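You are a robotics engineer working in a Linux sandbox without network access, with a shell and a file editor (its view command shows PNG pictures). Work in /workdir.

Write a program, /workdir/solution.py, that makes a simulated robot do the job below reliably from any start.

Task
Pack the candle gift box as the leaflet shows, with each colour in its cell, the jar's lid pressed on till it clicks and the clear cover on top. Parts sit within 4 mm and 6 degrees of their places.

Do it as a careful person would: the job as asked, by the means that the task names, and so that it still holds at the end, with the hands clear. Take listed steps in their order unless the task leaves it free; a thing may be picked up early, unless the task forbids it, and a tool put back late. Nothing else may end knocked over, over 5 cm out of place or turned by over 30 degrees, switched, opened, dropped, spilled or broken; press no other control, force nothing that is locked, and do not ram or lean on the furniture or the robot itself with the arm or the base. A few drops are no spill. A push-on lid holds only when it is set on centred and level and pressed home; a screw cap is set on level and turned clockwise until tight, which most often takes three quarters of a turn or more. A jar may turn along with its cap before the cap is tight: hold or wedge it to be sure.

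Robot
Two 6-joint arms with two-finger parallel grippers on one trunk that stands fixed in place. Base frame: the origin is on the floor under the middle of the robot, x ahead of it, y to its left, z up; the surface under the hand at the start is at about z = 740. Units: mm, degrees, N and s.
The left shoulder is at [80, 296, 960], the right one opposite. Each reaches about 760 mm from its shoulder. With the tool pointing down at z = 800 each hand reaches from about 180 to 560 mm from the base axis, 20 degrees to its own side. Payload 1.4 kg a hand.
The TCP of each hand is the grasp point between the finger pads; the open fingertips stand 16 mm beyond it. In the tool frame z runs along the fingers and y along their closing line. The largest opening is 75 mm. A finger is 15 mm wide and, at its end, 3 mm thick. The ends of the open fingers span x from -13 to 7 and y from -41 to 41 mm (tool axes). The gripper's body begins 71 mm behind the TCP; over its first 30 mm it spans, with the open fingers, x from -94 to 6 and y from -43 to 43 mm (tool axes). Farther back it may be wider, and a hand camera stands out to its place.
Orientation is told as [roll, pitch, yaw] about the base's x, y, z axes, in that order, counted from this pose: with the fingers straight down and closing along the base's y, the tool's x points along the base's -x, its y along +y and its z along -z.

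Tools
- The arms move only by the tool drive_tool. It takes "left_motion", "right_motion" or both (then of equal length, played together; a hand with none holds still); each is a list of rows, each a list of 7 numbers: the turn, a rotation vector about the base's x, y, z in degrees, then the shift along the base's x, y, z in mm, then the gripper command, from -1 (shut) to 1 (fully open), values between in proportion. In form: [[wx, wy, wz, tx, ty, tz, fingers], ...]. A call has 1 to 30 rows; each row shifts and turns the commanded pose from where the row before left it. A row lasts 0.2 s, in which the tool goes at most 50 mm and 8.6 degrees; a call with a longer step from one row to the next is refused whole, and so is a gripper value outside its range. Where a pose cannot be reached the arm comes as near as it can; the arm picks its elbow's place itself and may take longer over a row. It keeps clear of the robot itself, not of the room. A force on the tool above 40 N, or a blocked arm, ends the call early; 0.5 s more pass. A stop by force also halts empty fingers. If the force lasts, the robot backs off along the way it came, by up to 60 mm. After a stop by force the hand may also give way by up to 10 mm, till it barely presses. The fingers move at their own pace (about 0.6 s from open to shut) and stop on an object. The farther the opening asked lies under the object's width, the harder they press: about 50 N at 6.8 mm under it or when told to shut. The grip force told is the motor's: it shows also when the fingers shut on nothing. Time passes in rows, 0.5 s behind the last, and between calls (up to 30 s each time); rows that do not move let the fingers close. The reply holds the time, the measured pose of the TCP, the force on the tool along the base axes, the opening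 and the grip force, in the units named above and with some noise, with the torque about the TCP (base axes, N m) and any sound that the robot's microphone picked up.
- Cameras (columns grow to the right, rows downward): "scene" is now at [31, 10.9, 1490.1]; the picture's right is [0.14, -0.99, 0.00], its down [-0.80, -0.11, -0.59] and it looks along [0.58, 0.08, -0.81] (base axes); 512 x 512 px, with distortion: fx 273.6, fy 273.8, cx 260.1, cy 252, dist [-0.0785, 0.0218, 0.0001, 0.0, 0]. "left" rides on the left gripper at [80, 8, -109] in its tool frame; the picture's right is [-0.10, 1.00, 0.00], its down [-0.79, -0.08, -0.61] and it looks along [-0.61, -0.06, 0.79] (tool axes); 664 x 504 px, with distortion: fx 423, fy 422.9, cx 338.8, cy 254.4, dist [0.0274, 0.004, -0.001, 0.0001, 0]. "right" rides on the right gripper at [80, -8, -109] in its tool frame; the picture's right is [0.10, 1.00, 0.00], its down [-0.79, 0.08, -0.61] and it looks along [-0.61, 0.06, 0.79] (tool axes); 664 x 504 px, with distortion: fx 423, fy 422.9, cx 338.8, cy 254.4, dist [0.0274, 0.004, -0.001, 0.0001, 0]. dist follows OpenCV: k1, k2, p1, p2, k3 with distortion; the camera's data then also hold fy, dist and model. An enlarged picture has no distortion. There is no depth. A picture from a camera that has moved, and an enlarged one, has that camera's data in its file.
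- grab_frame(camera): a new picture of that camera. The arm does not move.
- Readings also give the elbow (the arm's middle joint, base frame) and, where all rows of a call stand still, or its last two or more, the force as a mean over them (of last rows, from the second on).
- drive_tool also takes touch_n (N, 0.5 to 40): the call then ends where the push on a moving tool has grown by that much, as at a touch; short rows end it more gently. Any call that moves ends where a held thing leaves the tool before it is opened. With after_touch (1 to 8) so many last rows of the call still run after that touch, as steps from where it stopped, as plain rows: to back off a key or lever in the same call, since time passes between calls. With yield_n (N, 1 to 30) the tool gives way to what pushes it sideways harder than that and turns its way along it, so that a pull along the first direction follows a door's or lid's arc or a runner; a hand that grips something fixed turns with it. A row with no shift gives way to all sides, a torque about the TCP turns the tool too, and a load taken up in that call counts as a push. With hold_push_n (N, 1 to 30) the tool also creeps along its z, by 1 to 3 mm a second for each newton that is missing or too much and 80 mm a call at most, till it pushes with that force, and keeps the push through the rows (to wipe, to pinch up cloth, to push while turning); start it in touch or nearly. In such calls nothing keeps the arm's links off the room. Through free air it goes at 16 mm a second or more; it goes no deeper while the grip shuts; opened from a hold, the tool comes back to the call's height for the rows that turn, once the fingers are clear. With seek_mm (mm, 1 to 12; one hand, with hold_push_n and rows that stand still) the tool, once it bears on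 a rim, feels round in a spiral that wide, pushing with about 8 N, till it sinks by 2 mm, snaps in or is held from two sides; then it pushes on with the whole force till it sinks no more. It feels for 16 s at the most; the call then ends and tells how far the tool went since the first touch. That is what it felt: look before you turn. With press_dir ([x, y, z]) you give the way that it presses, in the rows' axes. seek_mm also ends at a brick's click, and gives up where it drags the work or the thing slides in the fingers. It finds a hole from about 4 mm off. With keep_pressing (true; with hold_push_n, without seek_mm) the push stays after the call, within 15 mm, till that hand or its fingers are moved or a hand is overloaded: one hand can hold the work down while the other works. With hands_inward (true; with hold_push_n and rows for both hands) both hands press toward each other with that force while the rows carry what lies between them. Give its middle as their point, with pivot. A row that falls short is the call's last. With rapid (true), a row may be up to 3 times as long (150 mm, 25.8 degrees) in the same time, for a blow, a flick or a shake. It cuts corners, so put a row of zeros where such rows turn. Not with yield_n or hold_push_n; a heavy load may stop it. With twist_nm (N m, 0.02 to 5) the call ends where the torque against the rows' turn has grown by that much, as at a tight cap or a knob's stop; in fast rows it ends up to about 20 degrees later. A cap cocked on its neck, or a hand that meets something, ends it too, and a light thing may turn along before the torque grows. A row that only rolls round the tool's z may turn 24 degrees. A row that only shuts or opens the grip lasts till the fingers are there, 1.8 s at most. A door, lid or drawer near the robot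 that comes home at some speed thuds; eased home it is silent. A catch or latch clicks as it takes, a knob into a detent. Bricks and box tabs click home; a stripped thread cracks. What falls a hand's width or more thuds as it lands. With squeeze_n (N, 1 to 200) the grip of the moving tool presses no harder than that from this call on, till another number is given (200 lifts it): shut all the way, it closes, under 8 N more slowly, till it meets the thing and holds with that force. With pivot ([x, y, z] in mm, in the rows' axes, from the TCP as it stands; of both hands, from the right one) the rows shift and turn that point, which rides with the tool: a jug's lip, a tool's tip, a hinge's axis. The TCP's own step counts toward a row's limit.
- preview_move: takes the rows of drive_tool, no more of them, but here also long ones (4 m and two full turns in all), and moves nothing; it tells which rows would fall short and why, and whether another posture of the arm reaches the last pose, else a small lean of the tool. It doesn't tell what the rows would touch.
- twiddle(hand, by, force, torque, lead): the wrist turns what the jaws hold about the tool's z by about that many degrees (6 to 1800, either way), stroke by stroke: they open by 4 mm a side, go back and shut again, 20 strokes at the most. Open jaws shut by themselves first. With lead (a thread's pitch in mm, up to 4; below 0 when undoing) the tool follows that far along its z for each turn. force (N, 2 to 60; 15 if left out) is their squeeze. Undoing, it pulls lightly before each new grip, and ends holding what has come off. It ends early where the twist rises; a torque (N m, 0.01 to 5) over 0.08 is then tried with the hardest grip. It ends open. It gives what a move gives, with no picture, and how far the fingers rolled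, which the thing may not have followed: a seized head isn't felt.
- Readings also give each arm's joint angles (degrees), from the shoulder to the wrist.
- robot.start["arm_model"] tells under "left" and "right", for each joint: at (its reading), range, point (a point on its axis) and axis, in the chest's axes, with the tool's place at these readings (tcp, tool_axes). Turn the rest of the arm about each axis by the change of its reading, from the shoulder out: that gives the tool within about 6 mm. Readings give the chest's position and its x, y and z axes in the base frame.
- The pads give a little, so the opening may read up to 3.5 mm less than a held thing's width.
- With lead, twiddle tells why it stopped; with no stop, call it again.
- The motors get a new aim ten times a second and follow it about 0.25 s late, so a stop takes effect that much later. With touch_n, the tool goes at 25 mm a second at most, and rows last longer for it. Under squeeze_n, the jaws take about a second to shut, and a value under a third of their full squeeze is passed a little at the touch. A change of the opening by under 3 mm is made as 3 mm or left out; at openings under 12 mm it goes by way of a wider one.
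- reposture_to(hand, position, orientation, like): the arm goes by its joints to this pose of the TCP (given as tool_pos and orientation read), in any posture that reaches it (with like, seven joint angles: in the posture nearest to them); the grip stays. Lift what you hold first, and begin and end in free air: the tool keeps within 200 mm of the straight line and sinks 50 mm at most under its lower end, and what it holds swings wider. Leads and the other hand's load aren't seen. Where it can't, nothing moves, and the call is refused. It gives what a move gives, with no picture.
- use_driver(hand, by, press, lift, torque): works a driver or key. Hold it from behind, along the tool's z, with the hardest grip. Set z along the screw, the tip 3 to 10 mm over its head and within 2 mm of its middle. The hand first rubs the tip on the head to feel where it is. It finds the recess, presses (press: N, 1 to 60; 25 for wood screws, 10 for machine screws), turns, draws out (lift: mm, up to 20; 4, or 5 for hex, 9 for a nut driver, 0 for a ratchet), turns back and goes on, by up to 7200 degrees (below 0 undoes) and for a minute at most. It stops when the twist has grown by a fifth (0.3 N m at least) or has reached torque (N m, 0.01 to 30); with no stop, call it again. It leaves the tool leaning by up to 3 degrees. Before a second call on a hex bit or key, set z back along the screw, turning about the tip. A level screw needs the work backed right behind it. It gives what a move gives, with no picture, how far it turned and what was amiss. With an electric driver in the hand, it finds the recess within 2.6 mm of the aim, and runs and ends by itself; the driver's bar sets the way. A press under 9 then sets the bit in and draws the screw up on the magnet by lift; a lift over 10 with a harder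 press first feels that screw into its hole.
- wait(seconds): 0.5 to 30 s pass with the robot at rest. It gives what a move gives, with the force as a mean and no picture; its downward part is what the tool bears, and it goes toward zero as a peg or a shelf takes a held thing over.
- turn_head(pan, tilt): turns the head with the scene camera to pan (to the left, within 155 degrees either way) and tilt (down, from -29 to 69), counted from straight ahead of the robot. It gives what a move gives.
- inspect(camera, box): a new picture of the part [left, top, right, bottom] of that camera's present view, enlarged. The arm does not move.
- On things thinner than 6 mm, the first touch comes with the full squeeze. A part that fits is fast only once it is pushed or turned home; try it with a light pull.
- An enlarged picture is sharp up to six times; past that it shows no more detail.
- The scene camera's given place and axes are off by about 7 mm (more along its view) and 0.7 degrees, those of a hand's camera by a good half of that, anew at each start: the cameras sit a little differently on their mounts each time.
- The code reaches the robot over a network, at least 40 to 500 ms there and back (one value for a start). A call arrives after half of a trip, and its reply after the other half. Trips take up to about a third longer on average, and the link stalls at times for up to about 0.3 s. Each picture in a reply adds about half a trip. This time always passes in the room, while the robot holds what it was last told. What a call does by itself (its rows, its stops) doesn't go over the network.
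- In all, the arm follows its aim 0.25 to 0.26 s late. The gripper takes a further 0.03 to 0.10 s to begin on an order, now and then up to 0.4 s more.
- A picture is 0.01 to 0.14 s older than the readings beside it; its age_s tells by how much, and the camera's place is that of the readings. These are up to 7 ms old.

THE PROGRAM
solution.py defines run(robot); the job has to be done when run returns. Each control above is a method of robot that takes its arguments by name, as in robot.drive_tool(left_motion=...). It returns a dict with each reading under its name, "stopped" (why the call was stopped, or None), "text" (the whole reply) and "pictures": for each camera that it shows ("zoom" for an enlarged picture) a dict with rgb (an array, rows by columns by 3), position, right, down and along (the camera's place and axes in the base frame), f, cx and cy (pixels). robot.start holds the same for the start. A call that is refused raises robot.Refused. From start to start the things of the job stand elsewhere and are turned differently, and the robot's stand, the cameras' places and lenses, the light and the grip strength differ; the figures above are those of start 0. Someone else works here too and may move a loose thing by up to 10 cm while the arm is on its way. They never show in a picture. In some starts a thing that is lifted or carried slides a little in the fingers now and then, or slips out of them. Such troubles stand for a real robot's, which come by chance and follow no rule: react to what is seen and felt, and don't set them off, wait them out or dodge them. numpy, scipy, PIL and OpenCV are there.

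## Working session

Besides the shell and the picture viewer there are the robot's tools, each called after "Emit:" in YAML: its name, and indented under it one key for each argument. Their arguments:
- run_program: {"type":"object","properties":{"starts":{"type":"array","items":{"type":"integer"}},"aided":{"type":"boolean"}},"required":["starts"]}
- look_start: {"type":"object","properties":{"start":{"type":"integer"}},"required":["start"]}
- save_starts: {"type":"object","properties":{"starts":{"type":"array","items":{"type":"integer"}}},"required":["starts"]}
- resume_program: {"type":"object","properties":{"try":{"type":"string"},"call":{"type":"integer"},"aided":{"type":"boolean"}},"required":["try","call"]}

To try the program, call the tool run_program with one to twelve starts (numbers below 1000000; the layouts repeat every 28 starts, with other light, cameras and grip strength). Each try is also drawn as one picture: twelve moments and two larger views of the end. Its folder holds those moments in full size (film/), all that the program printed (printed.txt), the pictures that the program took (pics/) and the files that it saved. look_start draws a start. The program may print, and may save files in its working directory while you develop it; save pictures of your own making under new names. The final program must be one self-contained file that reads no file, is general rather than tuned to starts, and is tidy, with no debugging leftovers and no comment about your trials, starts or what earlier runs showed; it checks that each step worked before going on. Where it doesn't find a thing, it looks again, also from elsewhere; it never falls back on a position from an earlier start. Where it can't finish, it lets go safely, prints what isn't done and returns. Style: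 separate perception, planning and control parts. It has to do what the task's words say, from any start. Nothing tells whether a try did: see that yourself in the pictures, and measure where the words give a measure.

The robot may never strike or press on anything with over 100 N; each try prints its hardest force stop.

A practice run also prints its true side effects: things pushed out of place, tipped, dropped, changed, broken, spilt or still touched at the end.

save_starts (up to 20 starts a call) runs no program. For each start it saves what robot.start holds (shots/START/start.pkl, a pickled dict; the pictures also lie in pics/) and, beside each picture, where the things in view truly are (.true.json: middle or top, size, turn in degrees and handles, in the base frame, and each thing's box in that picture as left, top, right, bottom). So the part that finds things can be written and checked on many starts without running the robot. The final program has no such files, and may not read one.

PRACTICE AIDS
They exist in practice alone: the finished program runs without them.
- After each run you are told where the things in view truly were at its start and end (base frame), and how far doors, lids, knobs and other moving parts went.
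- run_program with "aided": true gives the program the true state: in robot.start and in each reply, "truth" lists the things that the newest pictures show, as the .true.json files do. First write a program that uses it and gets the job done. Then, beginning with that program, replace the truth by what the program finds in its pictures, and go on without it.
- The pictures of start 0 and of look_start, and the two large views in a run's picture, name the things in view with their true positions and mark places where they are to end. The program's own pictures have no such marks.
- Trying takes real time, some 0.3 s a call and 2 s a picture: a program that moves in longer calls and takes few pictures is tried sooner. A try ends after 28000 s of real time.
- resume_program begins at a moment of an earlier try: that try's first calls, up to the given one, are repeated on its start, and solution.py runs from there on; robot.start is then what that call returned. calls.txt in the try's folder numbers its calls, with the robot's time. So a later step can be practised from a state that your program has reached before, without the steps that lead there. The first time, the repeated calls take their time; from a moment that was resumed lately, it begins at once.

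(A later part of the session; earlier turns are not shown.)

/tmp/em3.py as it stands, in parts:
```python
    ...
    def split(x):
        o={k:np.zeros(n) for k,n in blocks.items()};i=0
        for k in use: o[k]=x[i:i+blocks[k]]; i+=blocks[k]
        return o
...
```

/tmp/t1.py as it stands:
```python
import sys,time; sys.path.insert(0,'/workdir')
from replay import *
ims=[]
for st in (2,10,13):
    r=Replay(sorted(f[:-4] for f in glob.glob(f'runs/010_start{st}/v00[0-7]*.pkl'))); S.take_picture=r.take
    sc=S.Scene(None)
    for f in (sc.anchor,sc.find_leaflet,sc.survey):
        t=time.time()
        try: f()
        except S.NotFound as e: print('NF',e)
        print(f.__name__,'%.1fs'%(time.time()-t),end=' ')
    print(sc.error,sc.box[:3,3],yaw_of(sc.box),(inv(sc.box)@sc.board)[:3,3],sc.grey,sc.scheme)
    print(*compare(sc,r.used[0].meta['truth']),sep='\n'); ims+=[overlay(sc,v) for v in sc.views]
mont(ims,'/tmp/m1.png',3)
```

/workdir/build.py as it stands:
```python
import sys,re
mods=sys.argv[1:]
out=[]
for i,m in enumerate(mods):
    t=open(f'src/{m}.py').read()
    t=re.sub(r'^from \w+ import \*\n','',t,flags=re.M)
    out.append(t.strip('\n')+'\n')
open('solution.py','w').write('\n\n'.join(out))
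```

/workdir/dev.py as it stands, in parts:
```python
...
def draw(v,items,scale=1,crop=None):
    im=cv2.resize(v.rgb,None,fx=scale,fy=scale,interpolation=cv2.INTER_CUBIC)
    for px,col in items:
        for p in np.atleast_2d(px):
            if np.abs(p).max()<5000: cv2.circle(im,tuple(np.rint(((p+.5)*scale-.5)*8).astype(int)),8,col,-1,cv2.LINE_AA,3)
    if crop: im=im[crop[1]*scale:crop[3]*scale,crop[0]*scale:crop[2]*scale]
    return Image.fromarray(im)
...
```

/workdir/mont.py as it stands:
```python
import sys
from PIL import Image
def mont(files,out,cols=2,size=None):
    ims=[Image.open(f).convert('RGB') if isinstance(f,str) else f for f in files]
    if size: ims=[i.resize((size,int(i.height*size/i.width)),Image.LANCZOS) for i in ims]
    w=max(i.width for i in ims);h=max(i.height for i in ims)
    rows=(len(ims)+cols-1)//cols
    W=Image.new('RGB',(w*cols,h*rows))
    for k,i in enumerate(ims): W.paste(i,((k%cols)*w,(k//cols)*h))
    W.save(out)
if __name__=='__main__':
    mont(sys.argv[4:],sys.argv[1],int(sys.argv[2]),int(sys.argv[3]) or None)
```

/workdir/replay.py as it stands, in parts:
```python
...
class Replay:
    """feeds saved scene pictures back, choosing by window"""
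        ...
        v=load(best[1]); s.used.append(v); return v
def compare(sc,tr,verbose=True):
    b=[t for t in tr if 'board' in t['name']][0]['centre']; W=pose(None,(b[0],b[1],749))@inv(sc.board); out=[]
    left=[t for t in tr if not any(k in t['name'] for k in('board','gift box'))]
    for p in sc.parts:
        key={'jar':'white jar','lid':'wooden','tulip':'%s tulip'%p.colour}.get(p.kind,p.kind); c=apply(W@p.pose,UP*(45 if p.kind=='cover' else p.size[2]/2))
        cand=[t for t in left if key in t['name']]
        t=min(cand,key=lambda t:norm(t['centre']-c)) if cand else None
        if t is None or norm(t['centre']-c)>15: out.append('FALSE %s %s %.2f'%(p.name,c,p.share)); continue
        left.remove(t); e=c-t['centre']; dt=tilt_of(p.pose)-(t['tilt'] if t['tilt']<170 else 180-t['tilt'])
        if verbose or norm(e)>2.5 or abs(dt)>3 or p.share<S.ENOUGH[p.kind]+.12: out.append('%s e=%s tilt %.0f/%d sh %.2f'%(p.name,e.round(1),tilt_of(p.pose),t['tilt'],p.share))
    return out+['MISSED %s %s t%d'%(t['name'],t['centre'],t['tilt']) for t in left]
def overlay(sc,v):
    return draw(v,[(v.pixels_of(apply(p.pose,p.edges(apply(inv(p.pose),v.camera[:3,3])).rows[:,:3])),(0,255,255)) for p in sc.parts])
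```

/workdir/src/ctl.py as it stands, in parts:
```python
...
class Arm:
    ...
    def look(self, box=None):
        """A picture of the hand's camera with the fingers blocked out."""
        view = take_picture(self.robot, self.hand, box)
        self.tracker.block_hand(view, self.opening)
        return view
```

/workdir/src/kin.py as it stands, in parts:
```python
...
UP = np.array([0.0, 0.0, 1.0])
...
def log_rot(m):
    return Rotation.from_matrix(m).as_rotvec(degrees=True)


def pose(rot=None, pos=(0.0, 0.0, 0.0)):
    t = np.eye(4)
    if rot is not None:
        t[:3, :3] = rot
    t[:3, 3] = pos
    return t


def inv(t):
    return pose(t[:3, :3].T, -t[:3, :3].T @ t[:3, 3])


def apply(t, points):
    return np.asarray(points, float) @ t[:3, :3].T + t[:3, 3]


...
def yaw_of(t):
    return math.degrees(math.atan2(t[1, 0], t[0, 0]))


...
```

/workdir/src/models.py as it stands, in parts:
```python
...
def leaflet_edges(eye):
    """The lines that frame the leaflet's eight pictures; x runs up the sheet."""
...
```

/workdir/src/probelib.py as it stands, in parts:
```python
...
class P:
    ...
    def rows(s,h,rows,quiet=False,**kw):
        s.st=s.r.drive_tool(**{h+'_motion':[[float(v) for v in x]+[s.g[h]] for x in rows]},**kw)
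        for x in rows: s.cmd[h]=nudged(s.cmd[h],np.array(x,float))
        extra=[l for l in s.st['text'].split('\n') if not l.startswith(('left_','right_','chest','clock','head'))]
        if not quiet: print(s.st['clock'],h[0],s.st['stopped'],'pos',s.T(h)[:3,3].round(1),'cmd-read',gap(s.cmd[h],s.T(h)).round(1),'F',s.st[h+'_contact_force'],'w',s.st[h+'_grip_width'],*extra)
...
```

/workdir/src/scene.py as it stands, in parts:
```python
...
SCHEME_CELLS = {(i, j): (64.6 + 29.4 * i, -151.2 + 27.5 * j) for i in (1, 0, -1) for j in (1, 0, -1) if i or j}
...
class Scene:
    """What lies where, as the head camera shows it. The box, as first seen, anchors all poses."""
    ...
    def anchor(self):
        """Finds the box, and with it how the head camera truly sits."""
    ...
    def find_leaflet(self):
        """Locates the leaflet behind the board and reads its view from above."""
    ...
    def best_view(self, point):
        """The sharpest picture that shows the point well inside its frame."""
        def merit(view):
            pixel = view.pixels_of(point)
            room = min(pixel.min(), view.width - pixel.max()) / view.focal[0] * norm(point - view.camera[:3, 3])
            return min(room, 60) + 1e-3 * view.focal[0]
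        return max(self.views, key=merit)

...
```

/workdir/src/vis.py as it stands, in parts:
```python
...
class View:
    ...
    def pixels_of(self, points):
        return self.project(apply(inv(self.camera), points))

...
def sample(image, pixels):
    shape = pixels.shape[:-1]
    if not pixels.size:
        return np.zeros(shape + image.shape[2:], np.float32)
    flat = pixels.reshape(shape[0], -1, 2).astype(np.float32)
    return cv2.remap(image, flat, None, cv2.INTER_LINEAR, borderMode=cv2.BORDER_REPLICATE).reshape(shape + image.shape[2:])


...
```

```bash
cd /workdir; sed -i 's/^def compare(sc,tr,verbose=True):/def compare(sc,tr,b,verbose=True):/; s/    b=\[t for t in tr if .board. in t\[.name.\]\]\[0\]\[.centre.\]; W=pose(None,(b\[0\],b\[1\],749))@inv(sc.board); out=\[\]/    W=pose(None,(b[0],b[1],749))@inv(sc.box); out=[]/' replay.py; echo "LAY=pickle.load(open('/workdir/layouts.pkl','rb'))" >> replay.py; sed -i "s/meta\['truth'\])/meta['truth'],LAY[st][0])/" /tmp/t1.py; python3 /tmp/t1.py; python3 build.py kin vis models track scene plan ctl devlog p8
```

```text
anchor 0.3s NF the leaflet's colours
find_leaflet 1.2s survey 4.3s [-0.28 -0.04  0.01  0.05  0.04 -2.39] [488.25   9.09 749.  ] -0.26464457791916673 [-34.88  25.5    0.  ] [0.52 0.52 0.53] None
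long divider e=[ 0.2  0.1 -0. ] tilt 0/180 sh 0.84
long divider e=[ 0.4  0.6 -0. ] tilt 0/180 sh 0.85
short divider e=[0.5 0.6 0. ] tilt 0/0 sh 0.85
short divider e=[0.7 0.7 0. ] tilt 0/0 sh 0.86
cover e=[ 1.1  1.4 -0.4] tilt 0/0 sh 0.83
jar e=[ 1.6 -1.7 -0.9] tilt 19/17 sh 0.87
orange tulip e=[-0.3  0.2  0.2] tilt 83/84 sh 0.51
lid e=[ 0.9  0.1 -1.2] tilt 20/20 sh 0.84
orange tulip e=[ 0.1  0.4 -0. ] tilt 0/0 sh 0.64
green tulip e=[ 0.1  0.3 -0. ] tilt 0/0 sh 0.59
green tulip e=[ 0.1  0.5 -0. ] tilt 0/0 sh 0.56
blue tulip e=[-0.1 -0.   0.1] tilt 0/0 sh 0.74
blue tulip e=[0.2 0.3 0. ] tilt 0/0 sh 0.70
pink tulip e=[-0.   0.5  0. ] tilt 0/0 sh 0.69
pink tulip e=[0.3 0.4 0. ] tilt 0/0 sh 0.67
anchor 0.2s NF the leaflet's colours
find_leaflet 1.1s survey 2.7s [-0.25 -0.72  0.01 -0.03  0.04  1.95] [482.09   9.35 749.  ] -0.45161615273630834 [-34.95  25.12   0.  ] [0.7  0.72 0.75] None
long divider e=[-0.1 -0.  -0. ] tilt 0/180 sh 0.85
long divider e=[-0.   0.3 -0. ] tilt 0/180 sh 0.86
short divider e=[ 0.   0.3 -0. ] tilt 0/0 sh 0.87
short divider e=[ 0.2  0.2 -0. ] tilt 0/0 sh 0.86
cover e=[ 2.2  3.1 -4.1] tilt 0/0 sh 0.72
jar e=[-0.1  0.4  0. ] tilt 0/0 sh 0.84
lid e=[-0.   0.4  0.1] tilt 0/0 sh 0.88
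orange tulip e=[-0.1  0.5 -0. ] tilt 0/0 sh 0.66
orange tulip e=[-0.2  0.5 -0. ] tilt 0/0 sh 0.68
green tulip e=[ 0.1 -0.1 -0.1] tilt 0/0 sh 0.66
green tulip e=[-0.7  0.8 -0. ] tilt 0/0 sh 0.67
blue tulip e=[ 0.1  0.4 -0. ] tilt 0/0 sh 0.70
blue tulip e=[-0.4  0.5 -0. ] tilt 0/0 sh 0.75
pink tulip e=[-0.   0.5  0. ] tilt 0/0 sh 0.73
pink tulip e=[ 0.1  0.4 -0. ] tilt 0/0 sh 0.79
anchor 0.2s NF the leaflet's colours
find_leaflet 1.1s survey 4.7s [ -0.4   -0.66   0.01  -0.02   0.09 -12.75] [469.67 109.72 749.  ] -0.08571601777510338 [-35.09  24.36   0.  ] [0.56 0.57 0.59] None
long divider e=[0.1 0.2 0. ] tilt 0/180 sh 0.86
long divider e=[0.4 0.4 0. ] tilt 0/180 sh 0.92
short divider e=[0.3 0.4 0. ] tilt 0/0 sh 0.86
short divider e=[0.4 0.4 0. ] tilt 0/0 sh 0.87
cover e=[ 1.2  4.6 -3.9] tilt 1/0 sh 0.62
jar e=[ 0.3 -0.3  0.2] tilt 0/0 sh 0.90
orange tulip e=[ 1.6 -1.8 -0.5] tilt 84/84 sh 0.56
lid e=[ 2.  -1.4 -2.3] tilt 26/26 sh 0.84
green tulip e=[ 0.3 -0.1 -0. ] tilt 0/0 sh 0.61
blue tulip e=[ 0.1 -0.   0. ] tilt 0/0 sh 0.68
blue tulip e=[ 0.4  0.1 -0. ] tilt 0/0 sh 0.75
pink tulip e=[0.2 0.1 0. ] tilt 0/0 sh 0.72
pink tulip e=[0.1 0.1 0. ] tilt 0/0 sh 0.74
MISSED green tulip gift candle [664.0, -214.0, 759.0] t84
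MISSED orange tulip gift candle [321.0, 100.0, 776.0] t0
```

Emit:
run_program:
  starts: [1,5,8,9,12,14,15,16]
  aided: true

```text
start 1: the program ran to its end; ended at 13 s after 12 calls; force stops 0; side effects: none; picture: runs/011_start1/film.png
truly, at the start (base frame, mm): short card divider middle [433.0, 195.0, 766.0], turned 0.0 degrees; short card divider middle [433.0, 162.0, 766.0], turned 0.0 degrees; long card divider middle [433.0, 129.0, 766.0], turned 0.0 degrees; long card divider middle [433.0, 96.0, 766.0], turned 0.0 degrees; pink tulip gift candle middle [251.0, 1.0, 776.0], turned -148.0 degrees; pink tulip gift candle middle [506.0, -496.0, 760.0], turned 28.0 degrees; green tulip gift candle middle [292.0, -128.0, 776.0], turned 105.0 degrees; green tulip gift candle middle [509.0, -432.0, 776.0], turned 4.0 degrees; orange tulip gift candle middle [464.0, -249.0, 776.0], turned -155.0 degrees; orange tulip gift candle middle [288.0, -231.0, 776.0], turned 127.0 degrees; blue tulip gift candle middle [377.0, -273.0, 776.0], turned 9.0 degrees; blue tulip gift candle middle [468.0, -185.0, 776.0], turned -90.0 degrees; white jar candle middle [383.0, -189.0, 773.0], turned 10.0 degrees; clear box cover middle [509.0, 395.0, 792.0], turned -165.0 degrees; wooden jar lid middle [304.0, -455.0, 755.0], turned 17.0 degrees; gift box board middle [398.0, -10.0, 751.0], turned -90.0 degrees
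truly, at the end (base frame, mm): short card divider middle [433.0, 195.0, 766.0], turned 0.0 degrees; short card divider middle [433.0, 162.0, 766.0], turned 0.0 degrees; long card divider middle [433.0, 129.0, 766.0], turned 0.0 degrees; long card divider middle [433.0, 96.0, 766.0], turned 0.0 degrees; pink tulip gift candle middle [251.0, 1.0, 776.0], turned -148.0 degrees; pink tulip gift candle middle [506.0, -496.0, 760.0], turned 28.0 degrees; green tulip gift candle middle [292.0, -128.0, 776.0], turned 105.0 degrees; green tulip gift candle middle [509.0, -432.0, 776.0], turned 4.0 degrees; orange tulip gift candle middle [464.0, -249.0, 776.0], turned -155.0 degrees; orange tulip gift candle middle [288.0, -231.0, 776.0], turned 127.0 degrees; blue tulip gift candle middle [377.0, -273.0, 776.0], turned 9.0 degrees; blue tulip gift candle middle [468.0, -185.0, 776.0], turned -90.0 degrees; white jar candle middle [383.0, -189.0, 773.0], turned 10.0 degrees; clear box cover middle [509.0, 395.0, 792.0], turned -165.0 degrees; wooden jar lid middle [304.0, -455.0, 755.0], turned 17.0 degrees
14 None

start 5: the program ran to its end; ended at 14 s after 12 calls; force stops 0; side effects: none; picture: runs/011_start5/film.png
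truly, at the start (base frame, mm): short card divider middle [433.0, 295.0, 766.0], turned 0.0 degrees; short card divider middle [433.0, 262.0, 766.0], turned 0.0 degrees; long card divider middle [433.0, 229.0, 766.0], turned 0.0 degrees; long card divider middle [433.0, 196.0, 766.0], turned 0.0 degrees; pink tulip gift candle middle [256.0, 20.0, 776.0], turned -33.0 degrees; pink tulip gift candle middle [433.0, -251.0, 776.0], turned 87.0 degrees; green tulip gift candle middle [371.0, -77.0, 776.0], turned 167.0 degrees; green tulip gift candle middle [294.0, -404.0, 759.0], turned 7.0 degrees; orange tulip gift candle middle [469.0, -405.0, 759.0], turned -159.0 degrees; orange tulip gift candle middle [226.0, -112.0, 767.0], turned -14.0 degrees; blue tulip gift candle middle [319.0, -203.0, 776.0], turned -139.0 degrees; blue tulip gift candle middle [509.0, -284.0, 776.0], turned -69.0 degrees; white jar candle middle [460.0, -115.0, 773.0], turned -62.0 degrees; clear box cover middle [358.0, 432.0, 794.0], turned 169.0 degrees; wooden jar lid middle [229.0, -202.0, 749.0], turned 112.0 degrees; gift box board middle [398.0, 90.0, 751.0], turned -90.0 degrees
truly, at the end (base frame, mm): short card divider middle [433.0, 295.0, 766.0], turned 0.0 degrees; short card divider middle [433.0, 262.0, 766.0], turned 0.0 degrees; long card divider middle [433.0, 229.0, 766.0], turned 0.0 degrees; long card divider middle [433.0, 196.0, 766.0], turned 0.0 degrees; pink tulip gift candle middle [256.0, 20.0, 776.0], turned -33.0 degrees; pink tulip gift candle middle [433.0, -251.0, 776.0], turned 87.0 degrees; green tulip gift candle middle [371.0, -77.0, 776.0], turned 167.0 degrees; green tulip gift candle middle [294.0, -404.0, 759.0], turned 7.0 degrees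; orange tulip gift candle middle [469.0, -405.0, 759.0], turned -159.0 degrees; orange tulip gift candle middle [226.0, -112.0, 767.0], turned -14.0 degrees; blue tulip gift candle middle [319.0, -203.0, 776.0], turned -139.0 degrees; blue tulip gift candle middle [509.0, -284.0, 776.0], turned -69.0 degrees; white jar candle middle [460.0, -115.0, 773.0], turned -62.0 degrees; clear box cover middle [358.0, 432.0, 794.0], turned 169.0 degrees; wooden jar lid middle [229.0, -202.0, 749.0], turned 112.0 degrees
14 None

start 8: the program ran to its end; ended at 12 s after 12 calls; force stops 0; side effects: none; picture: runs/011_start8/film.png
truly, at the start (base frame, mm): short card divider middle [533.0, 295.0, 766.0], turned 0.0 degrees; short card divider middle [533.0, 262.0, 766.0], turned 0.0 degrees; long card divider middle [533.0, 229.0, 766.0], turned 0.0 degrees; long card divider middle [533.0, 196.0, 766.0], turned 0.0 degrees; pink tulip gift candle middle [565.0, -105.0, 776.0], turned -2.0 degrees; pink tulip gift candle middle [576.0, -336.0, 776.0], turned -61.0 degrees; green tulip gift candle middle [325.0, 16.0, 767.0], turned -171.0 degrees; green tulip gift candle middle [402.0, -345.0, 776.0], turned -62.0 degrees; orange tulip gift candle middle [580.0, -266.0, 776.0], turned 167.0 degrees; orange tulip gift candle middle [418.0, -240.0, 776.0], turned -149.0 degrees; blue tulip gift candle middle [494.0, -237.0, 776.0], turned 97.0 degrees; blue tulip gift candle middle [352.0, 88.0, 776.0], turned 150.0 degrees; white jar candle middle [488.0, -161.0, 773.0], turned -90.0 degrees; clear box cover middle [482.0, 501.0, 794.0], turned -115.0 degrees; wooden jar lid middle [493.0, -80.0, 757.0], turned 44.0 degrees
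truly, at the end (base frame, mm): short card divider middle [533.0, 295.0, 766.0], turned 0.0 degrees; short card divider middle [533.0, 262.0, 766.0], turned 0.0 degrees; long card divider middle [533.0, 229.0, 766.0], turned 0.0 degrees; long card divider middle [533.0, 196.0, 766.0], turned 0.0 degrees; pink tulip gift candle middle [565.0, -105.0, 776.0], turned -2.0 degrees; pink tulip gift candle middle [576.0, -336.0, 776.0], turned -61.0 degrees; green tulip gift candle middle [325.0, 16.0, 767.0], turned -171.0 degrees; green tulip gift candle middle [402.0, -345.0, 776.0], turned -62.0 degrees; orange tulip gift candle middle [580.0, -266.0, 776.0], turned 167.0 degrees; orange tulip gift candle middle [418.0, -240.0, 776.0], turned -149.0 degrees; blue tulip gift candle middle [494.0, -237.0, 776.0], turned 97.0 degrees; blue tulip gift candle middle [352.0, 88.0, 776.0], turned 150.0 degrees; white jar candle middle [488.0, -161.0, 773.0], turned -90.0 degrees; clear box cover middle [482.0, 501.0, 794.0], turned -115.0 degrees; wooden jar lid middle [493.0, -80.0, 757.0], turned 44.0 degrees
15 None

start 9: the program ran to its end; ended at 12 s after 12 calls; force stops 0; side effects: none; picture: runs/011_start9/film.png
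truly, at the start (base frame, mm): short card divider middle [483.0, 295.0, 766.0], turned 0.0 degrees; short card divider middle [483.0, 262.0, 766.0], turned 0.0 degrees; long card divider middle [483.0, 229.0, 766.0], turned 0.0 degrees; long card divider middle [483.0, 196.0, 766.0], turned 0.0 degrees; pink tulip gift candle middle [505.0, -151.0, 776.0], turned -101.0 degrees; pink tulip gift candle middle [304.0, 16.0, 776.0], turned -26.0 degrees; green tulip gift candle middle [438.0, -85.0, 776.0], turned -90.0 degrees; green tulip gift candle middle [420.0, -276.0, 776.0], turned 96.0 degrees; orange tulip gift candle middle [509.0, -403.0, 759.0], turned -20.0 degrees; orange tulip gift candle middle [319.0, -187.0, 776.0], turned -61.0 degrees; blue tulip gift candle middle [332.0, -346.0, 776.0], turned 123.0 degrees; blue tulip gift candle middle [518.0, -85.0, 776.0], turned -90.0 degrees; white jar candle middle [492.0, -221.0, 773.0], turned -102.0 degrees; clear box cover middle [507.0, 513.0, 792.0], turned -92.0 degrees; wooden jar lid middle [287.0, -62.0, 753.0], turned -94.0 degrees
truly, at the end (base frame, mm): short card divider middle [483.0, 295.0, 766.0], turned 0.0 degrees; short card divider middle [483.0, 262.0, 766.0], turned 0.0 degrees; long card divider middle [483.0, 229.0, 766.0], turned 0.0 degrees; long card divider middle [483.0, 196.0, 766.0], turned 0.0 degrees; pink tulip gift candle middle [505.0, -151.0, 776.0], turned -101.0 degrees; pink tulip gift candle middle [304.0, 16.0, 776.0], turned -26.0 degrees; green tulip gift candle middle [438.0, -85.0, 776.0], turned -90.0 degrees; green tulip gift candle middle [420.0, -276.0, 776.0], turned 96.0 degrees; orange tulip gift candle middle [509.0, -403.0, 759.0], turned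 -20.0 degrees; orange tulip gift candle middle [319.0, -187.0, 776.0], turned -61.0 degrees; blue tulip gift candle middle [332.0, -346.0, 776.0], turned 123.0 degrees; blue tulip gift candle middle [518.0, -85.0, 776.0], turned -90.0 degrees; white jar candle middle [492.0, -221.0, 773.0], turned -102.0 degrees; clear box cover middle [507.0, 513.0, 792.0], turned -92.0 degrees; wooden jar lid middle [287.0, -62.0, 753.0], turned -94.0 degrees
14 ogpbbpgo

start 12: the program ran to its end; ended at 14 s after 12 calls; force stops 0; side effects: none; picture: runs/011_start12/film.png
truly, at the start (base frame, mm): short card divider middle [533.0, 195.0, 766.0], turned 0.0 degrees; short card divider middle [533.0, 162.0, 766.0], turned 0.0 degrees; long card divider middle [533.0, 129.0, 766.0], turned 0.0 degrees; long card divider middle [533.0, 96.0, 766.0], turned 0.0 degrees; pink tulip gift candle middle [368.0, -185.0, 776.0], turned 4.0 degrees; pink tulip gift candle middle [499.0, -182.0, 776.0], turned 16.0 degrees; green tulip gift candle middle [394.0, -422.0, 776.0], turned 73.0 degrees; green tulip gift candle middle [454.0, -333.0, 776.0], turned 92.0 degrees; orange tulip gift candle middle [378.0, -339.0, 776.0], turned 93.0 degrees; orange tulip gift candle middle [354.0, -264.0, 776.0], turned 41.0 degrees; blue tulip gift candle middle [704.0, -367.0, 759.0], turned -91.0 degrees; blue tulip gift candle middle [379.0, -100.0, 776.0], turned -79.0 degrees; white jar candle middle [508.0, -261.0, 773.0], turned 41.0 degrees; clear box cover middle [440.0, 353.0, 794.0], turned -29.0 degrees; shallow pink gift box middle [533.0, -35.0, 768.0], turned -90.0 degrees; gift box board middle [498.0, -10.0, 751.0], turned -90.0 degrees
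truly, at the end (base frame, mm): short card divider middle [533.0, 195.0, 766.0], turned 0.0 degrees; short card divider middle [533.0, 162.0, 766.0], turned 0.0 degrees; long card divider middle [533.0, 129.0, 766.0], turned 0.0 degrees; long card divider middle [533.0, 96.0, 766.0], turned 0.0 degrees; pink tulip gift candle middle [368.0, -185.0, 776.0], turned 4.0 degrees; pink tulip gift candle middle [499.0, -182.0, 776.0], turned 16.0 degrees; green tulip gift candle middle [394.0, -422.0, 776.0], turned 73.0 degrees; green tulip gift candle middle [454.0, -333.0, 776.0], turned 92.0 degrees; orange tulip gift candle middle [378.0, -339.0, 776.0], turned 93.0 degrees; orange tulip gift candle middle [354.0, -264.0, 776.0], turned 41.0 degrees; blue tulip gift candle middle [704.0, -367.0, 759.0], turned -91.0 degrees; blue tulip gift candle middle [379.0, -100.0, 776.0], turned -79.0 degrees; white jar candle middle [508.0, -261.0, 773.0], turned 41.0 degrees; clear box cover middle [440.0, 353.0, 794.0], turned -29.0 degrees; wooden jar lid middle [553.0, -401.0, 757.0], turned -92.0 degrees
15 None

start 14: the program ran to its end; ended at 11 s after 12 calls; force stops 0; side effects: none; picture: runs/011_start14/film.png
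truly, at the start (base frame, mm): short card divider middle [483.0, 145.0, 766.0], turned 0.0 degrees; short card divider middle [483.0, 112.0, 766.0], turned 0.0 degrees; long card divider middle [483.0, 79.0, 766.0], turned 0.0 degrees; long card divider middle [483.0, 46.0, 766.0], turned 0.0 degrees; pink tulip gift candle middle [446.0, -559.0, 759.0], turned -2.0 degrees; pink tulip gift candle middle [396.0, -410.0, 776.0], turned 6.0 degrees; green tulip gift candle middle [330.0, -313.0, 776.0], turned 18.0 degrees; green tulip gift candle middle [302.0, -148.0, 776.0], turned -56.0 degrees; orange tulip gift candle middle [360.0, -485.0, 776.0], turned 156.0 degrees; orange tulip gift candle middle [274.0, -419.0, 767.0], turned -20.0 degrees; blue tulip gift candle middle [492.0, -241.0, 776.0], turned -170.0 degrees; white jar candle middle [333.0, -54.0, 773.0], turned 164.0 degrees; clear box cover middle [474.0, 352.0, 794.0], turned -178.0 degrees; wooden jar lid middle [512.0, -419.0, 757.0], turned -67.0 degrees; shallow pink gift box middle [483.0, -85.0, 768.0], turned -90.0 degrees; gift box board middle [448.0, -60.0, 751.0], turned -90.0 degrees
truly, at the end (base frame, mm): short card divider middle [483.0, 145.0, 766.0], turned 0.0 degrees; short card divider middle [483.0, 112.0, 766.0], turned 0.0 degrees; long card divider middle [483.0, 79.0, 766.0], turned 0.0 degrees; long card divider middle [483.0, 46.0, 766.0], turned 0.0 degrees; pink tulip gift candle middle [446.0, -559.0, 759.0], turned -2.0 degrees; pink tulip gift candle middle [396.0, -410.0, 776.0], turned 6.0 degrees; green tulip gift candle middle [330.0, -313.0, 776.0], turned 18.0 degrees; green tulip gift candle middle [302.0, -148.0, 776.0], turned -56.0 degrees;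 orange tulip gift candle middle [360.0, -485.0, 776.0], turned 156.0 degrees; orange tulip gift candle middle [274.0, -419.0, 767.0], turned -20.0 degrees; blue tulip gift candle middle [585.0, -446.0, 776.0], turned 102.0 degrees; blue tulip gift candle middle [492.0, -241.0, 776.0], turned -170.0 degrees; white jar candle middle [333.0, -54.0, 773.0], turned 164.0 degrees; clear box cover middle [474.0, 352.0, 794.0], turned -178.0 degrees; wooden jar lid middle [512.0, -419.0, 757.0], turned -67.0 degrees
15 None

start 15: the program ran to its end; ended at 15 s after 12 calls; force stops 0; side effects: none; picture: runs/011_start15/film.png
truly, at the start (base frame, mm): short card divider middle [433.0, 145.0, 766.0], turned 0.0 degrees; short card divider middle [433.0, 112.0, 766.0], turned 0.0 degrees; long card divider middle [433.0, 79.0, 766.0], turned 0.0 degrees; long card divider middle [433.0, 46.0, 766.0], turned 0.0 degrees; pink tulip gift candle middle [283.0, -197.0, 776.0], turned 42.0 degrees; pink tulip gift candle middle [466.0, -417.0, 776.0], turned -178.0 degrees; green tulip gift candle middle [365.0, -298.0, 776.0], turned 34.0 degrees; green tulip gift candle middle [228.0, -275.0, 767.0], turned -62.0 degrees; orange tulip gift candle middle [610.0, -434.0, 760.0], turned -86.0 degrees; orange tulip gift candle middle [276.0, -478.0, 776.0], turned -8.0 degrees; blue tulip gift candle middle [384.0, -386.0, 776.0], turned 118.0 degrees; blue tulip gift candle middle [468.0, -235.0, 776.0], turned -90.0 degrees; white jar candle middle [461.0, -492.0, 773.0], turned 123.0 degrees; clear box cover middle [472.0, 309.0, 794.0], turned -117.0 degrees; wooden jar lid middle [388.0, -492.0, 757.0], turned 178.0 degrees; gift box board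 middle [398.0, -60.0, 751.0], turned -90.0 degrees
truly, at the end (base frame, mm): short card divider middle [433.0, 145.0, 766.0], turned 0.0 degrees; short card divider middle [433.0, 112.0, 766.0], turned 0.0 degrees; long card divider middle [433.0, 79.0, 766.0], turned 0.0 degrees; long card divider middle [433.0, 46.0, 766.0], turned 0.0 degrees; pink tulip gift candle middle [283.0, -197.0, 776.0], turned 42.0 degrees; pink tulip gift candle middle [466.0, -417.0, 776.0], turned -178.0 degrees; green tulip gift candle middle [365.0, -298.0, 776.0], turned 34.0 degrees; green tulip gift candle middle [228.0, -275.0, 767.0], turned -62.0 degrees; orange tulip gift candle middle [610.0, -434.0, 760.0], turned -86.0 degrees; orange tulip gift candle middle [276.0, -478.0, 776.0], turned -8.0 degrees; blue tulip gift candle middle [384.0, -386.0, 776.0], turned 118.0 degrees; blue tulip gift candle middle [468.0, -235.0, 776.0], turned -90.0 degrees; white jar candle middle [461.0, -492.0, 773.0], turned 123.0 degrees; clear box cover middle [472.0, 309.0, 794.0], turned -117.0 degrees; wooden jar lid middle [388.0, -492.0, 757.0], turned 178.0 degrees
14 None

start 16: the program ran to its end; ended at 16 s after 12 calls; force stops 0; side effects: none; picture: runs/011_start16/film.png
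truly, at the start (base frame, mm): short card divider middle [433.0, 145.0, 766.0], turned 0.0 degrees; short card divider middle [433.0, 112.0, 766.0], turned 0.0 degrees; long card divider middle [433.0, 79.0, 766.0], turned 0.0 degrees; long card divider middle [433.0, 46.0, 766.0], turned 0.0 degrees; pink tulip gift candle middle [412.0, -231.0, 776.0], turned -71.0 degrees; pink tulip gift candle middle [499.0, -456.0, 776.0], turned -83.0 degrees; green tulip gift candle middle [326.0, -489.0, 776.0], turned 90.0 degrees; green tulip gift candle middle [335.0, -234.0, 776.0], turned 154.0 degrees; orange tulip gift candle middle [468.0, -387.0, 776.0], turned -90.0 degrees; orange tulip gift candle middle [400.0, -455.0, 776.0], turned -107.0 degrees; blue tulip gift candle middle [265.0, -367.0, 776.0], turned 175.0 degrees; blue tulip gift candle middle [281.0, -62.0, 776.0], turned 135.0 degrees; white jar candle middle [226.0, -291.0, 768.0], turned 74.0 degrees; clear box cover middle [485.0, 319.0, 793.0], turned -146.0 degrees; wooden jar lid middle [264.0, -159.0, 757.0], turned -87.0 degrees; gift box board middle [398.0, -60.0, 751.0], turned -90.0 degrees
truly, at the end (base frame, mm): short card divider middle [433.0, 145.0, 766.0], turned 0.0 degrees; short card divider middle [433.0, 112.0, 766.0], turned 0.0 degrees; long card divider middle [433.0, 79.0, 766.0], turned 0.0 degrees; long card divider middle [433.0, 46.0, 766.0], turned 0.0 degrees; pink tulip gift candle middle [412.0, -231.0, 776.0], turned -71.0 degrees; pink tulip gift candle middle [499.0, -456.0, 776.0], turned -83.0 degrees; green tulip gift candle middle [326.0, -489.0, 776.0], turned 90.0 degrees; green tulip gift candle middle [335.0, -234.0, 776.0], turned 154.0 degrees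; orange tulip gift candle middle [468.0, -387.0, 776.0], turned -90.0 degrees; orange tulip gift candle middle [400.0, -455.0, 776.0], turned -107.0 degrees; blue tulip gift candle middle [265.0, -367.0, 776.0], turned 175.0 degrees; blue tulip gift candle middle [281.0, -62.0, 776.0], turned 135.0 degrees; white jar candle middle [226.0, -291.0, 768.0], turned 74.0 degrees; clear box cover middle [485.0, 319.0, 793.0], turned -146.0 degrees; wooden jar lid middle [264.0, -159.0, 757.0], turned -87.0 degrees
13 None
```

```bash
cd /workdir
cat > /tmp/t1.py <<'E'
import sys,time; sys.path.insert(0,'/workdir')
from replay import *
ims=[]; sts=[int(a) for a in sys.argv[1:]] or (1,5,8,9,12,14,15,16)
for st in sts:
    r=Replay(sorted(f[:-4] for f in glob.glob(f'runs/011_start{st}/v0*.pkl'))); S.take_picture=r.take
    sc=S.Scene(None); print('==',st,end=' ')
    for f in (sc.anchor,sc.find_leaflet,sc.survey):
        t=time.time()
        try: f()
        except S.NotFound as e: print('NF',e,end=' ')
        print('%.1fs'%(time.time()-t),end=' ')
    print(sc.box[:2,3]-LAY[st][0],'%.1f'%yaw_of(sc.box),(inv(sc.box)@sc.board)[:2,3],sc.scheme and ''.join(c[0] for c in sc.scheme.values()))
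    print(*compare(sc,r.used[0].meta['truth'],LAY[st][0],False),sep='\n'); ims+=[overlay(sc,sc.views[1]),Image.fromarray(r.used[5].rgb)]
mont(ims[::2],'/tmp/m1.png',4,420); mont(ims[1::2],'/tmp/m2.png',4,330)
E
python3 /tmp/t1.py
```

```text
== 1 0.4s NF the leaflet's colours 1.5s 6.9s [7.39 5.72] -0.1 [-35.08  25.49] None
cover e=[ 2.4  2.5 -2.7] tilt 3/3 sh 0.85
lid e=[ 0.5  2.  -2.4] tilt 16/29 sh 0.56
green tulip e=[ 6.5 -5.  -9. ] tilt 0/0 sh 0.66
MISSED pink tulip gift candle [506.0, -496.0, 760.0] t84
== 5 0.3s NF the leaflet's colours 1.4s 4.3s [1.95 7.41] -0.3 [-35.02  24.96] None
cover e=[ 0.8  2.1 -1.6] tilt 0/0 sh 0.87
MISSED wooden jar lid [229.0, -202.0, 749.0] t5
== 8 0.2s NF the leaflet's colours 1.3s 3.0s [-0.4   0.97] -0.6 [-35.07  25.77] None
green tulip e=[ 5.2 -4.4 -9. ] tilt 0/0 sh 0.69
blue tulip e=[ 4.3  1.  -8.9] tilt 0/0 sh 0.71
== 9 0.2s 1.2s 3.8s [-7.14 -1.96] -0.3 [-35.05  25.48] ogpbbpgo
cover e=[ 3.9  3.6 -4. ] tilt 3/3 sh 0.85
orange tulip e=[-0.4 -0.7  0.5] tilt 85/84 sh 0.54
blue tulip e=[ 2.9 -2.4 -5. ] tilt 2/0 sh 0.67
MISSED wooden jar lid [287.0, -62.0, 753.0] t20
== 12 0.2s NF the leaflet's colours 1.2s 3.5s [-5.12 -0.7 ] 0.2 [-35.11  24.95] None
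cover e=[ 1.8  2.2 -3.1] tilt 0/0 sh 0.86
blue tulip e=[ 1.2 -0.8  0.1] tilt 85/84 sh 0.48
== 14 0.2s NF the leaflet's colours 1.2s 3.9s [10.76  9.29] 0.6 [-35.1   25.37] None
FALSE short divider [485.64  46.81 766.14] 0.72
FALSE long divider [480.47 145.6  765.89] 0.68
cover e=[ 2.5  2.2 -3.3] tilt 0/0 sh 0.89
pink tulip e=[0.6 0.6 0.9] tilt 84/84 sh 0.52
MISSED short card divider [483.0, 145.0, 766.0] t0
MISSED long card divider [483.0, 46.0, 766.0] t180
== 15 0.2s NF the leaflet's colours 1.2s 4.7s [ 8.25 -1.01] -0.3 [-35.13  25.45] None
FALSE short divider [436.4   46.9  766.15] 0.69
FALSE long divider [432.5  145.4  765.98] 0.67
orange tulip e=[ 1.7 -2.4 -1.1] tilt 85/84 sh 0.47
MISSED short card divider [433.0, 145.0, 766.0] t0
MISSED long card divider [433.0, 46.0, 766.0] t180
MISSED blue tulip gift candle [468.0, -235.0, 776.0] t0
== 16 0.2s NF the leaflet's colours 1.2s 3.7s [  8.88 -11.39] -0.5 [-35.11  25.02] None
green tulip e=[ 4.  -6.4 -9. ] tilt 0/0 sh 0.59
MISSED clear box cover [485.0, 319.0, 793.0] t4
MISSED wooden jar lid [264.0, -159.0, 757.0] t0
```

```bash
cd /workdir; python3 - <<'E'
from dev import *
g=lambda st,n: sorted(glob.glob(f'runs/011_start{st}/v{n:03d}*.png'))[0]
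mont([g(1,5),g(5,5),g(1,7),g(15,6),g(16,8),g(16,6),g(5,7),g(14,6)],'/tmp/m1.png',4,420)
E
```

```text
(no output)
```

View /tmp/m1.png

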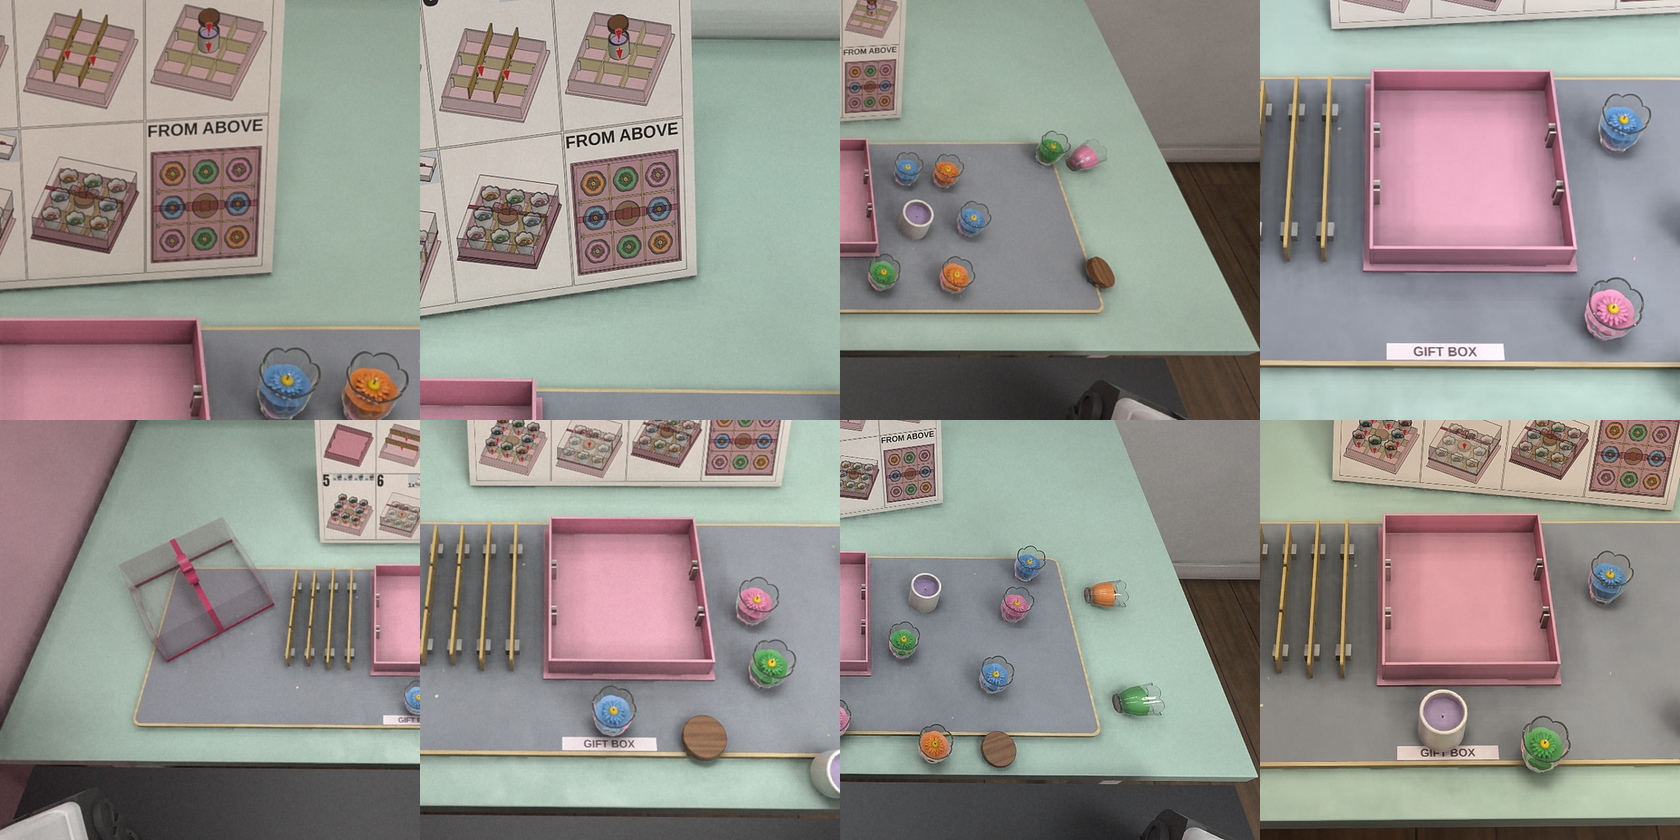

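```bash
cd /workdir; cat > /tmp/t2.py <<'E'
import sys,time; sys.path.insert(0,'/workdir')
from replay import *
from collections import defaultdict
D=defaultdict(list)
for st in (1,5,8,9,12,14,15,16):
    r=Replay(sorted(f[:-4] for f in glob.glob(f'runs/011_start{st}/v0*.pkl'))); S.take_picture=r.take
    sc=S.Scene(None); sc.anchor()
    try: sc.find_leaflet()
    except S.NotFound: pass
    v=r.used[-1]; rings=np.array([[[q*math.cos(a),q*math.sin(a),0] for a in np.arange(0,6.28,0.2) for q in (6.5,7.5,8.5)]])
    o=[]
    for cell,c in S.SCHEME_CELLS.items():
        col=sample(v.soft,v.pixels_of(apply(sc.leaflet,rings+[*c,0])))[0]*sc.balance
        sco=np.percentile(col@np.array([[.8,.4,-1.2],[-.7,1.2,-.5],[-1,0,1],[.5,-1,.5]]).T,75,axis=0); o.append('%s%.2f/%.2f'%('ogbp'[sco.argmax()],*np.sort(sco)[:-3:-1]))
    print(st,*o,(inv(sc.board)@sc.leaflet)[:2,3].round())
    W=sc.box@pose(None,(-LAY[st][0][0],-LAY[st][0][1],-749))
    sc.views=[sc.look(apply(sc.box,(-45,0,20)),62)]+[sc.look(apply(sc.board,(x,y,20)),88) for x,y in [(10,-380),(10,330)]]
    def add(k,p,rad):
        p=apply(W,p); v=sc.best_view(p); a=np.arange(0,6.28,.3); px=v.pixels_of(p+rad*np.stack([np.cos(a),np.sin(a),0*a],1))
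        h=cv2.cvtColor(sample(v.soft,px[None])*sc.balance,cv2.COLOR_RGB2HSV)[0]; h[:,0]=(h[:,0]+(180 if k[:4] in('pink','cove','box') else 0))%360+(180 if k[:4] in('pink','cove','box') else 0); D[k].append(np.median(h,0))
    for t in r.used[0].meta['truth']:
        k=t['name'].split()[0]; c=np.array(t['centre'])
        if 'tulip' in t['name']: add(k+('L' if t['tilt']>50 else ''),c+UP*10,9)
        if k=='white': add(k,c+UP*16,7)
        if k=='wooden': add(k,c+UP*8,10)
        if k=='clear': add('cover',c+UP*42,4)
    add('box',(*LAY[st][0],754),40); add('table',(LAY[st][0][0]+230,LAY[st][0][1]-400,740),10)
for k,a in sorted(D.items()):
    a=np.array(a); print(k,len(a),*[np.percentile(a[:,i],[0,50,100]) for i in range(3)])
E
python3 /tmp/t2.py
```

```text
1 o0.24/0.07 o0.12/0.09 o0.12/0.08 o0.13/0.06 o0.13/0.06 o0.10/0.08 o0.10/0.08 o0.24/0.07 [186.  20.]
5 o0.39/0.02 g0.19/0.08 p0.12/0.09 b0.17/0.03 b0.17/0.04 p0.11/0.09 g0.20/0.08 o0.38/0.01 [234. -50.]
8 o0.36/0.03 g0.18/0.08 p0.12/0.09 b0.15/0.03 b0.15/0.03 p0.11/0.09 g0.19/0.08 o0.36/0.02 [218. -19.]
9 o0.40/0.02 g0.21/0.08 p0.13/0.09 b0.18/0.03 b0.17/0.03 p0.12/0.09 g0.21/0.08 o0.39/0.02 [245.  32.]
12 o0.40/0.02 g0.21/0.08 p0.13/0.09 b0.19/0.03 b0.19/0.03 p0.13/0.09 g0.21/0.08 o0.39/0.02 [190.  25.]
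14 o0.36/0.03 g0.18/0.08 p0.13/0.08 b0.16/0.02 b0.16/0.02 p0.12/0.08 g0.18/0.08 o0.36/0.03 [196. -81.]
15 o0.40/0.02 g0.20/0.09 p0.12/0.11 b0.17/0.03 b0.17/0.03 p0.12/0.10 g0.20/0.09 o0.40/0.02 [ 232. -103.]
16 o0.22/0.05 o0.13/0.08 o0.14/0.07 o0.14/0.05 o0.13/0.05 o0.09/0.07 o0.09/0.08 o0.23/0.07 [206. -38.]
blue 15 [208.55 209.5  210.87] [0.42 0.46 0.49] [0.64 0.76 0.81]
blueL 1 [208.91 208.91 208.91] [0.43 0.43 0.43] [0.93 0.93 0.93]
box 8 [325.41 339.67 342.11] [0.15 0.23 0.25] [0.86 0.96 0.99]
cover 8 [340.67 341.65 342.14] [0.56 0.6  0.62] [0.7  0.73 0.76]
green 15 [120.18 122.62 123.46] [0.4  0.45 0.47] [0.61 0.64 0.67]
greenL 1 [124.69 124.69 124.69] [0.37 0.37 0.37] [0.75 0.75 0.75]
orange 13 [23.77 25.09 26.05] [0.62 0.68 0.71] [0.79 0.85 0.97]
orangeL 3 [25.59 25.9  26.13] [0.58 0.61 0.63] [0.9  0.96 0.99]
pink 14 [334.36 336.25 338.01] [0.35 0.36 0.39] [0.75 0.83 0.92]
pinkL 2 [334.38 334.39 334.39] [0.32 0.32 0.32] [0.9  0.94 0.99]
table 8 [147.94 153.25 156.5 ] [0.13 0.14 0.15] [0.82 0.87 0.9 ]
white 8 [261.92 266.49 270.  ] [0.17 0.2  0.21] [0.71 0.75 0.84]
wooden 8 [25.28 26.12 26.9 ] [0.37 0.47 0.51] [0.55 0.57 0.6 ]
```

```bash
cd /workdir; cat > /tmp/t3.py <<'E'
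import sys,time; sys.path.insert(0,'/workdir')
from replay import *
ims=[]
for st in (1,16,5):
    r=Replay(sorted(f[:-4] for f in glob.glob(f'runs/011_start{st}/v0*.pkl'))); S.take_picture=r.take
    sc=S.Scene(None); sc.anchor()
    try: sc.find_leaflet()
    except S.NotFound: pass
    print(log_rot((inv(sc.board)@sc.leaflet)[:3,:3]),sc.leaflet[:3,3])
    v=r.used[-2]; ims.append(draw(v,[(v.pixels_of(apply(sc.leaflet,leaflet_edges(0).rows[:,:3])),(0,0,255)),(v.pixels_of(apply(sc.leaflet,[[*c,0] for c in S.SCHEME_CELLS.values()])),(0,255,255))]))
mont(ims,'/tmp/m1.png',3)
E
python3 /tmp/t3.py
```

```text
[  2.08 -57.84   3.89] [591.65  16.12 740.81]
[  0.48 -58.03   0.15] [ 612.61 -111.33  740.95]
[  5.94 -59.72  10.39] [633.96  46.27 742.21]
```

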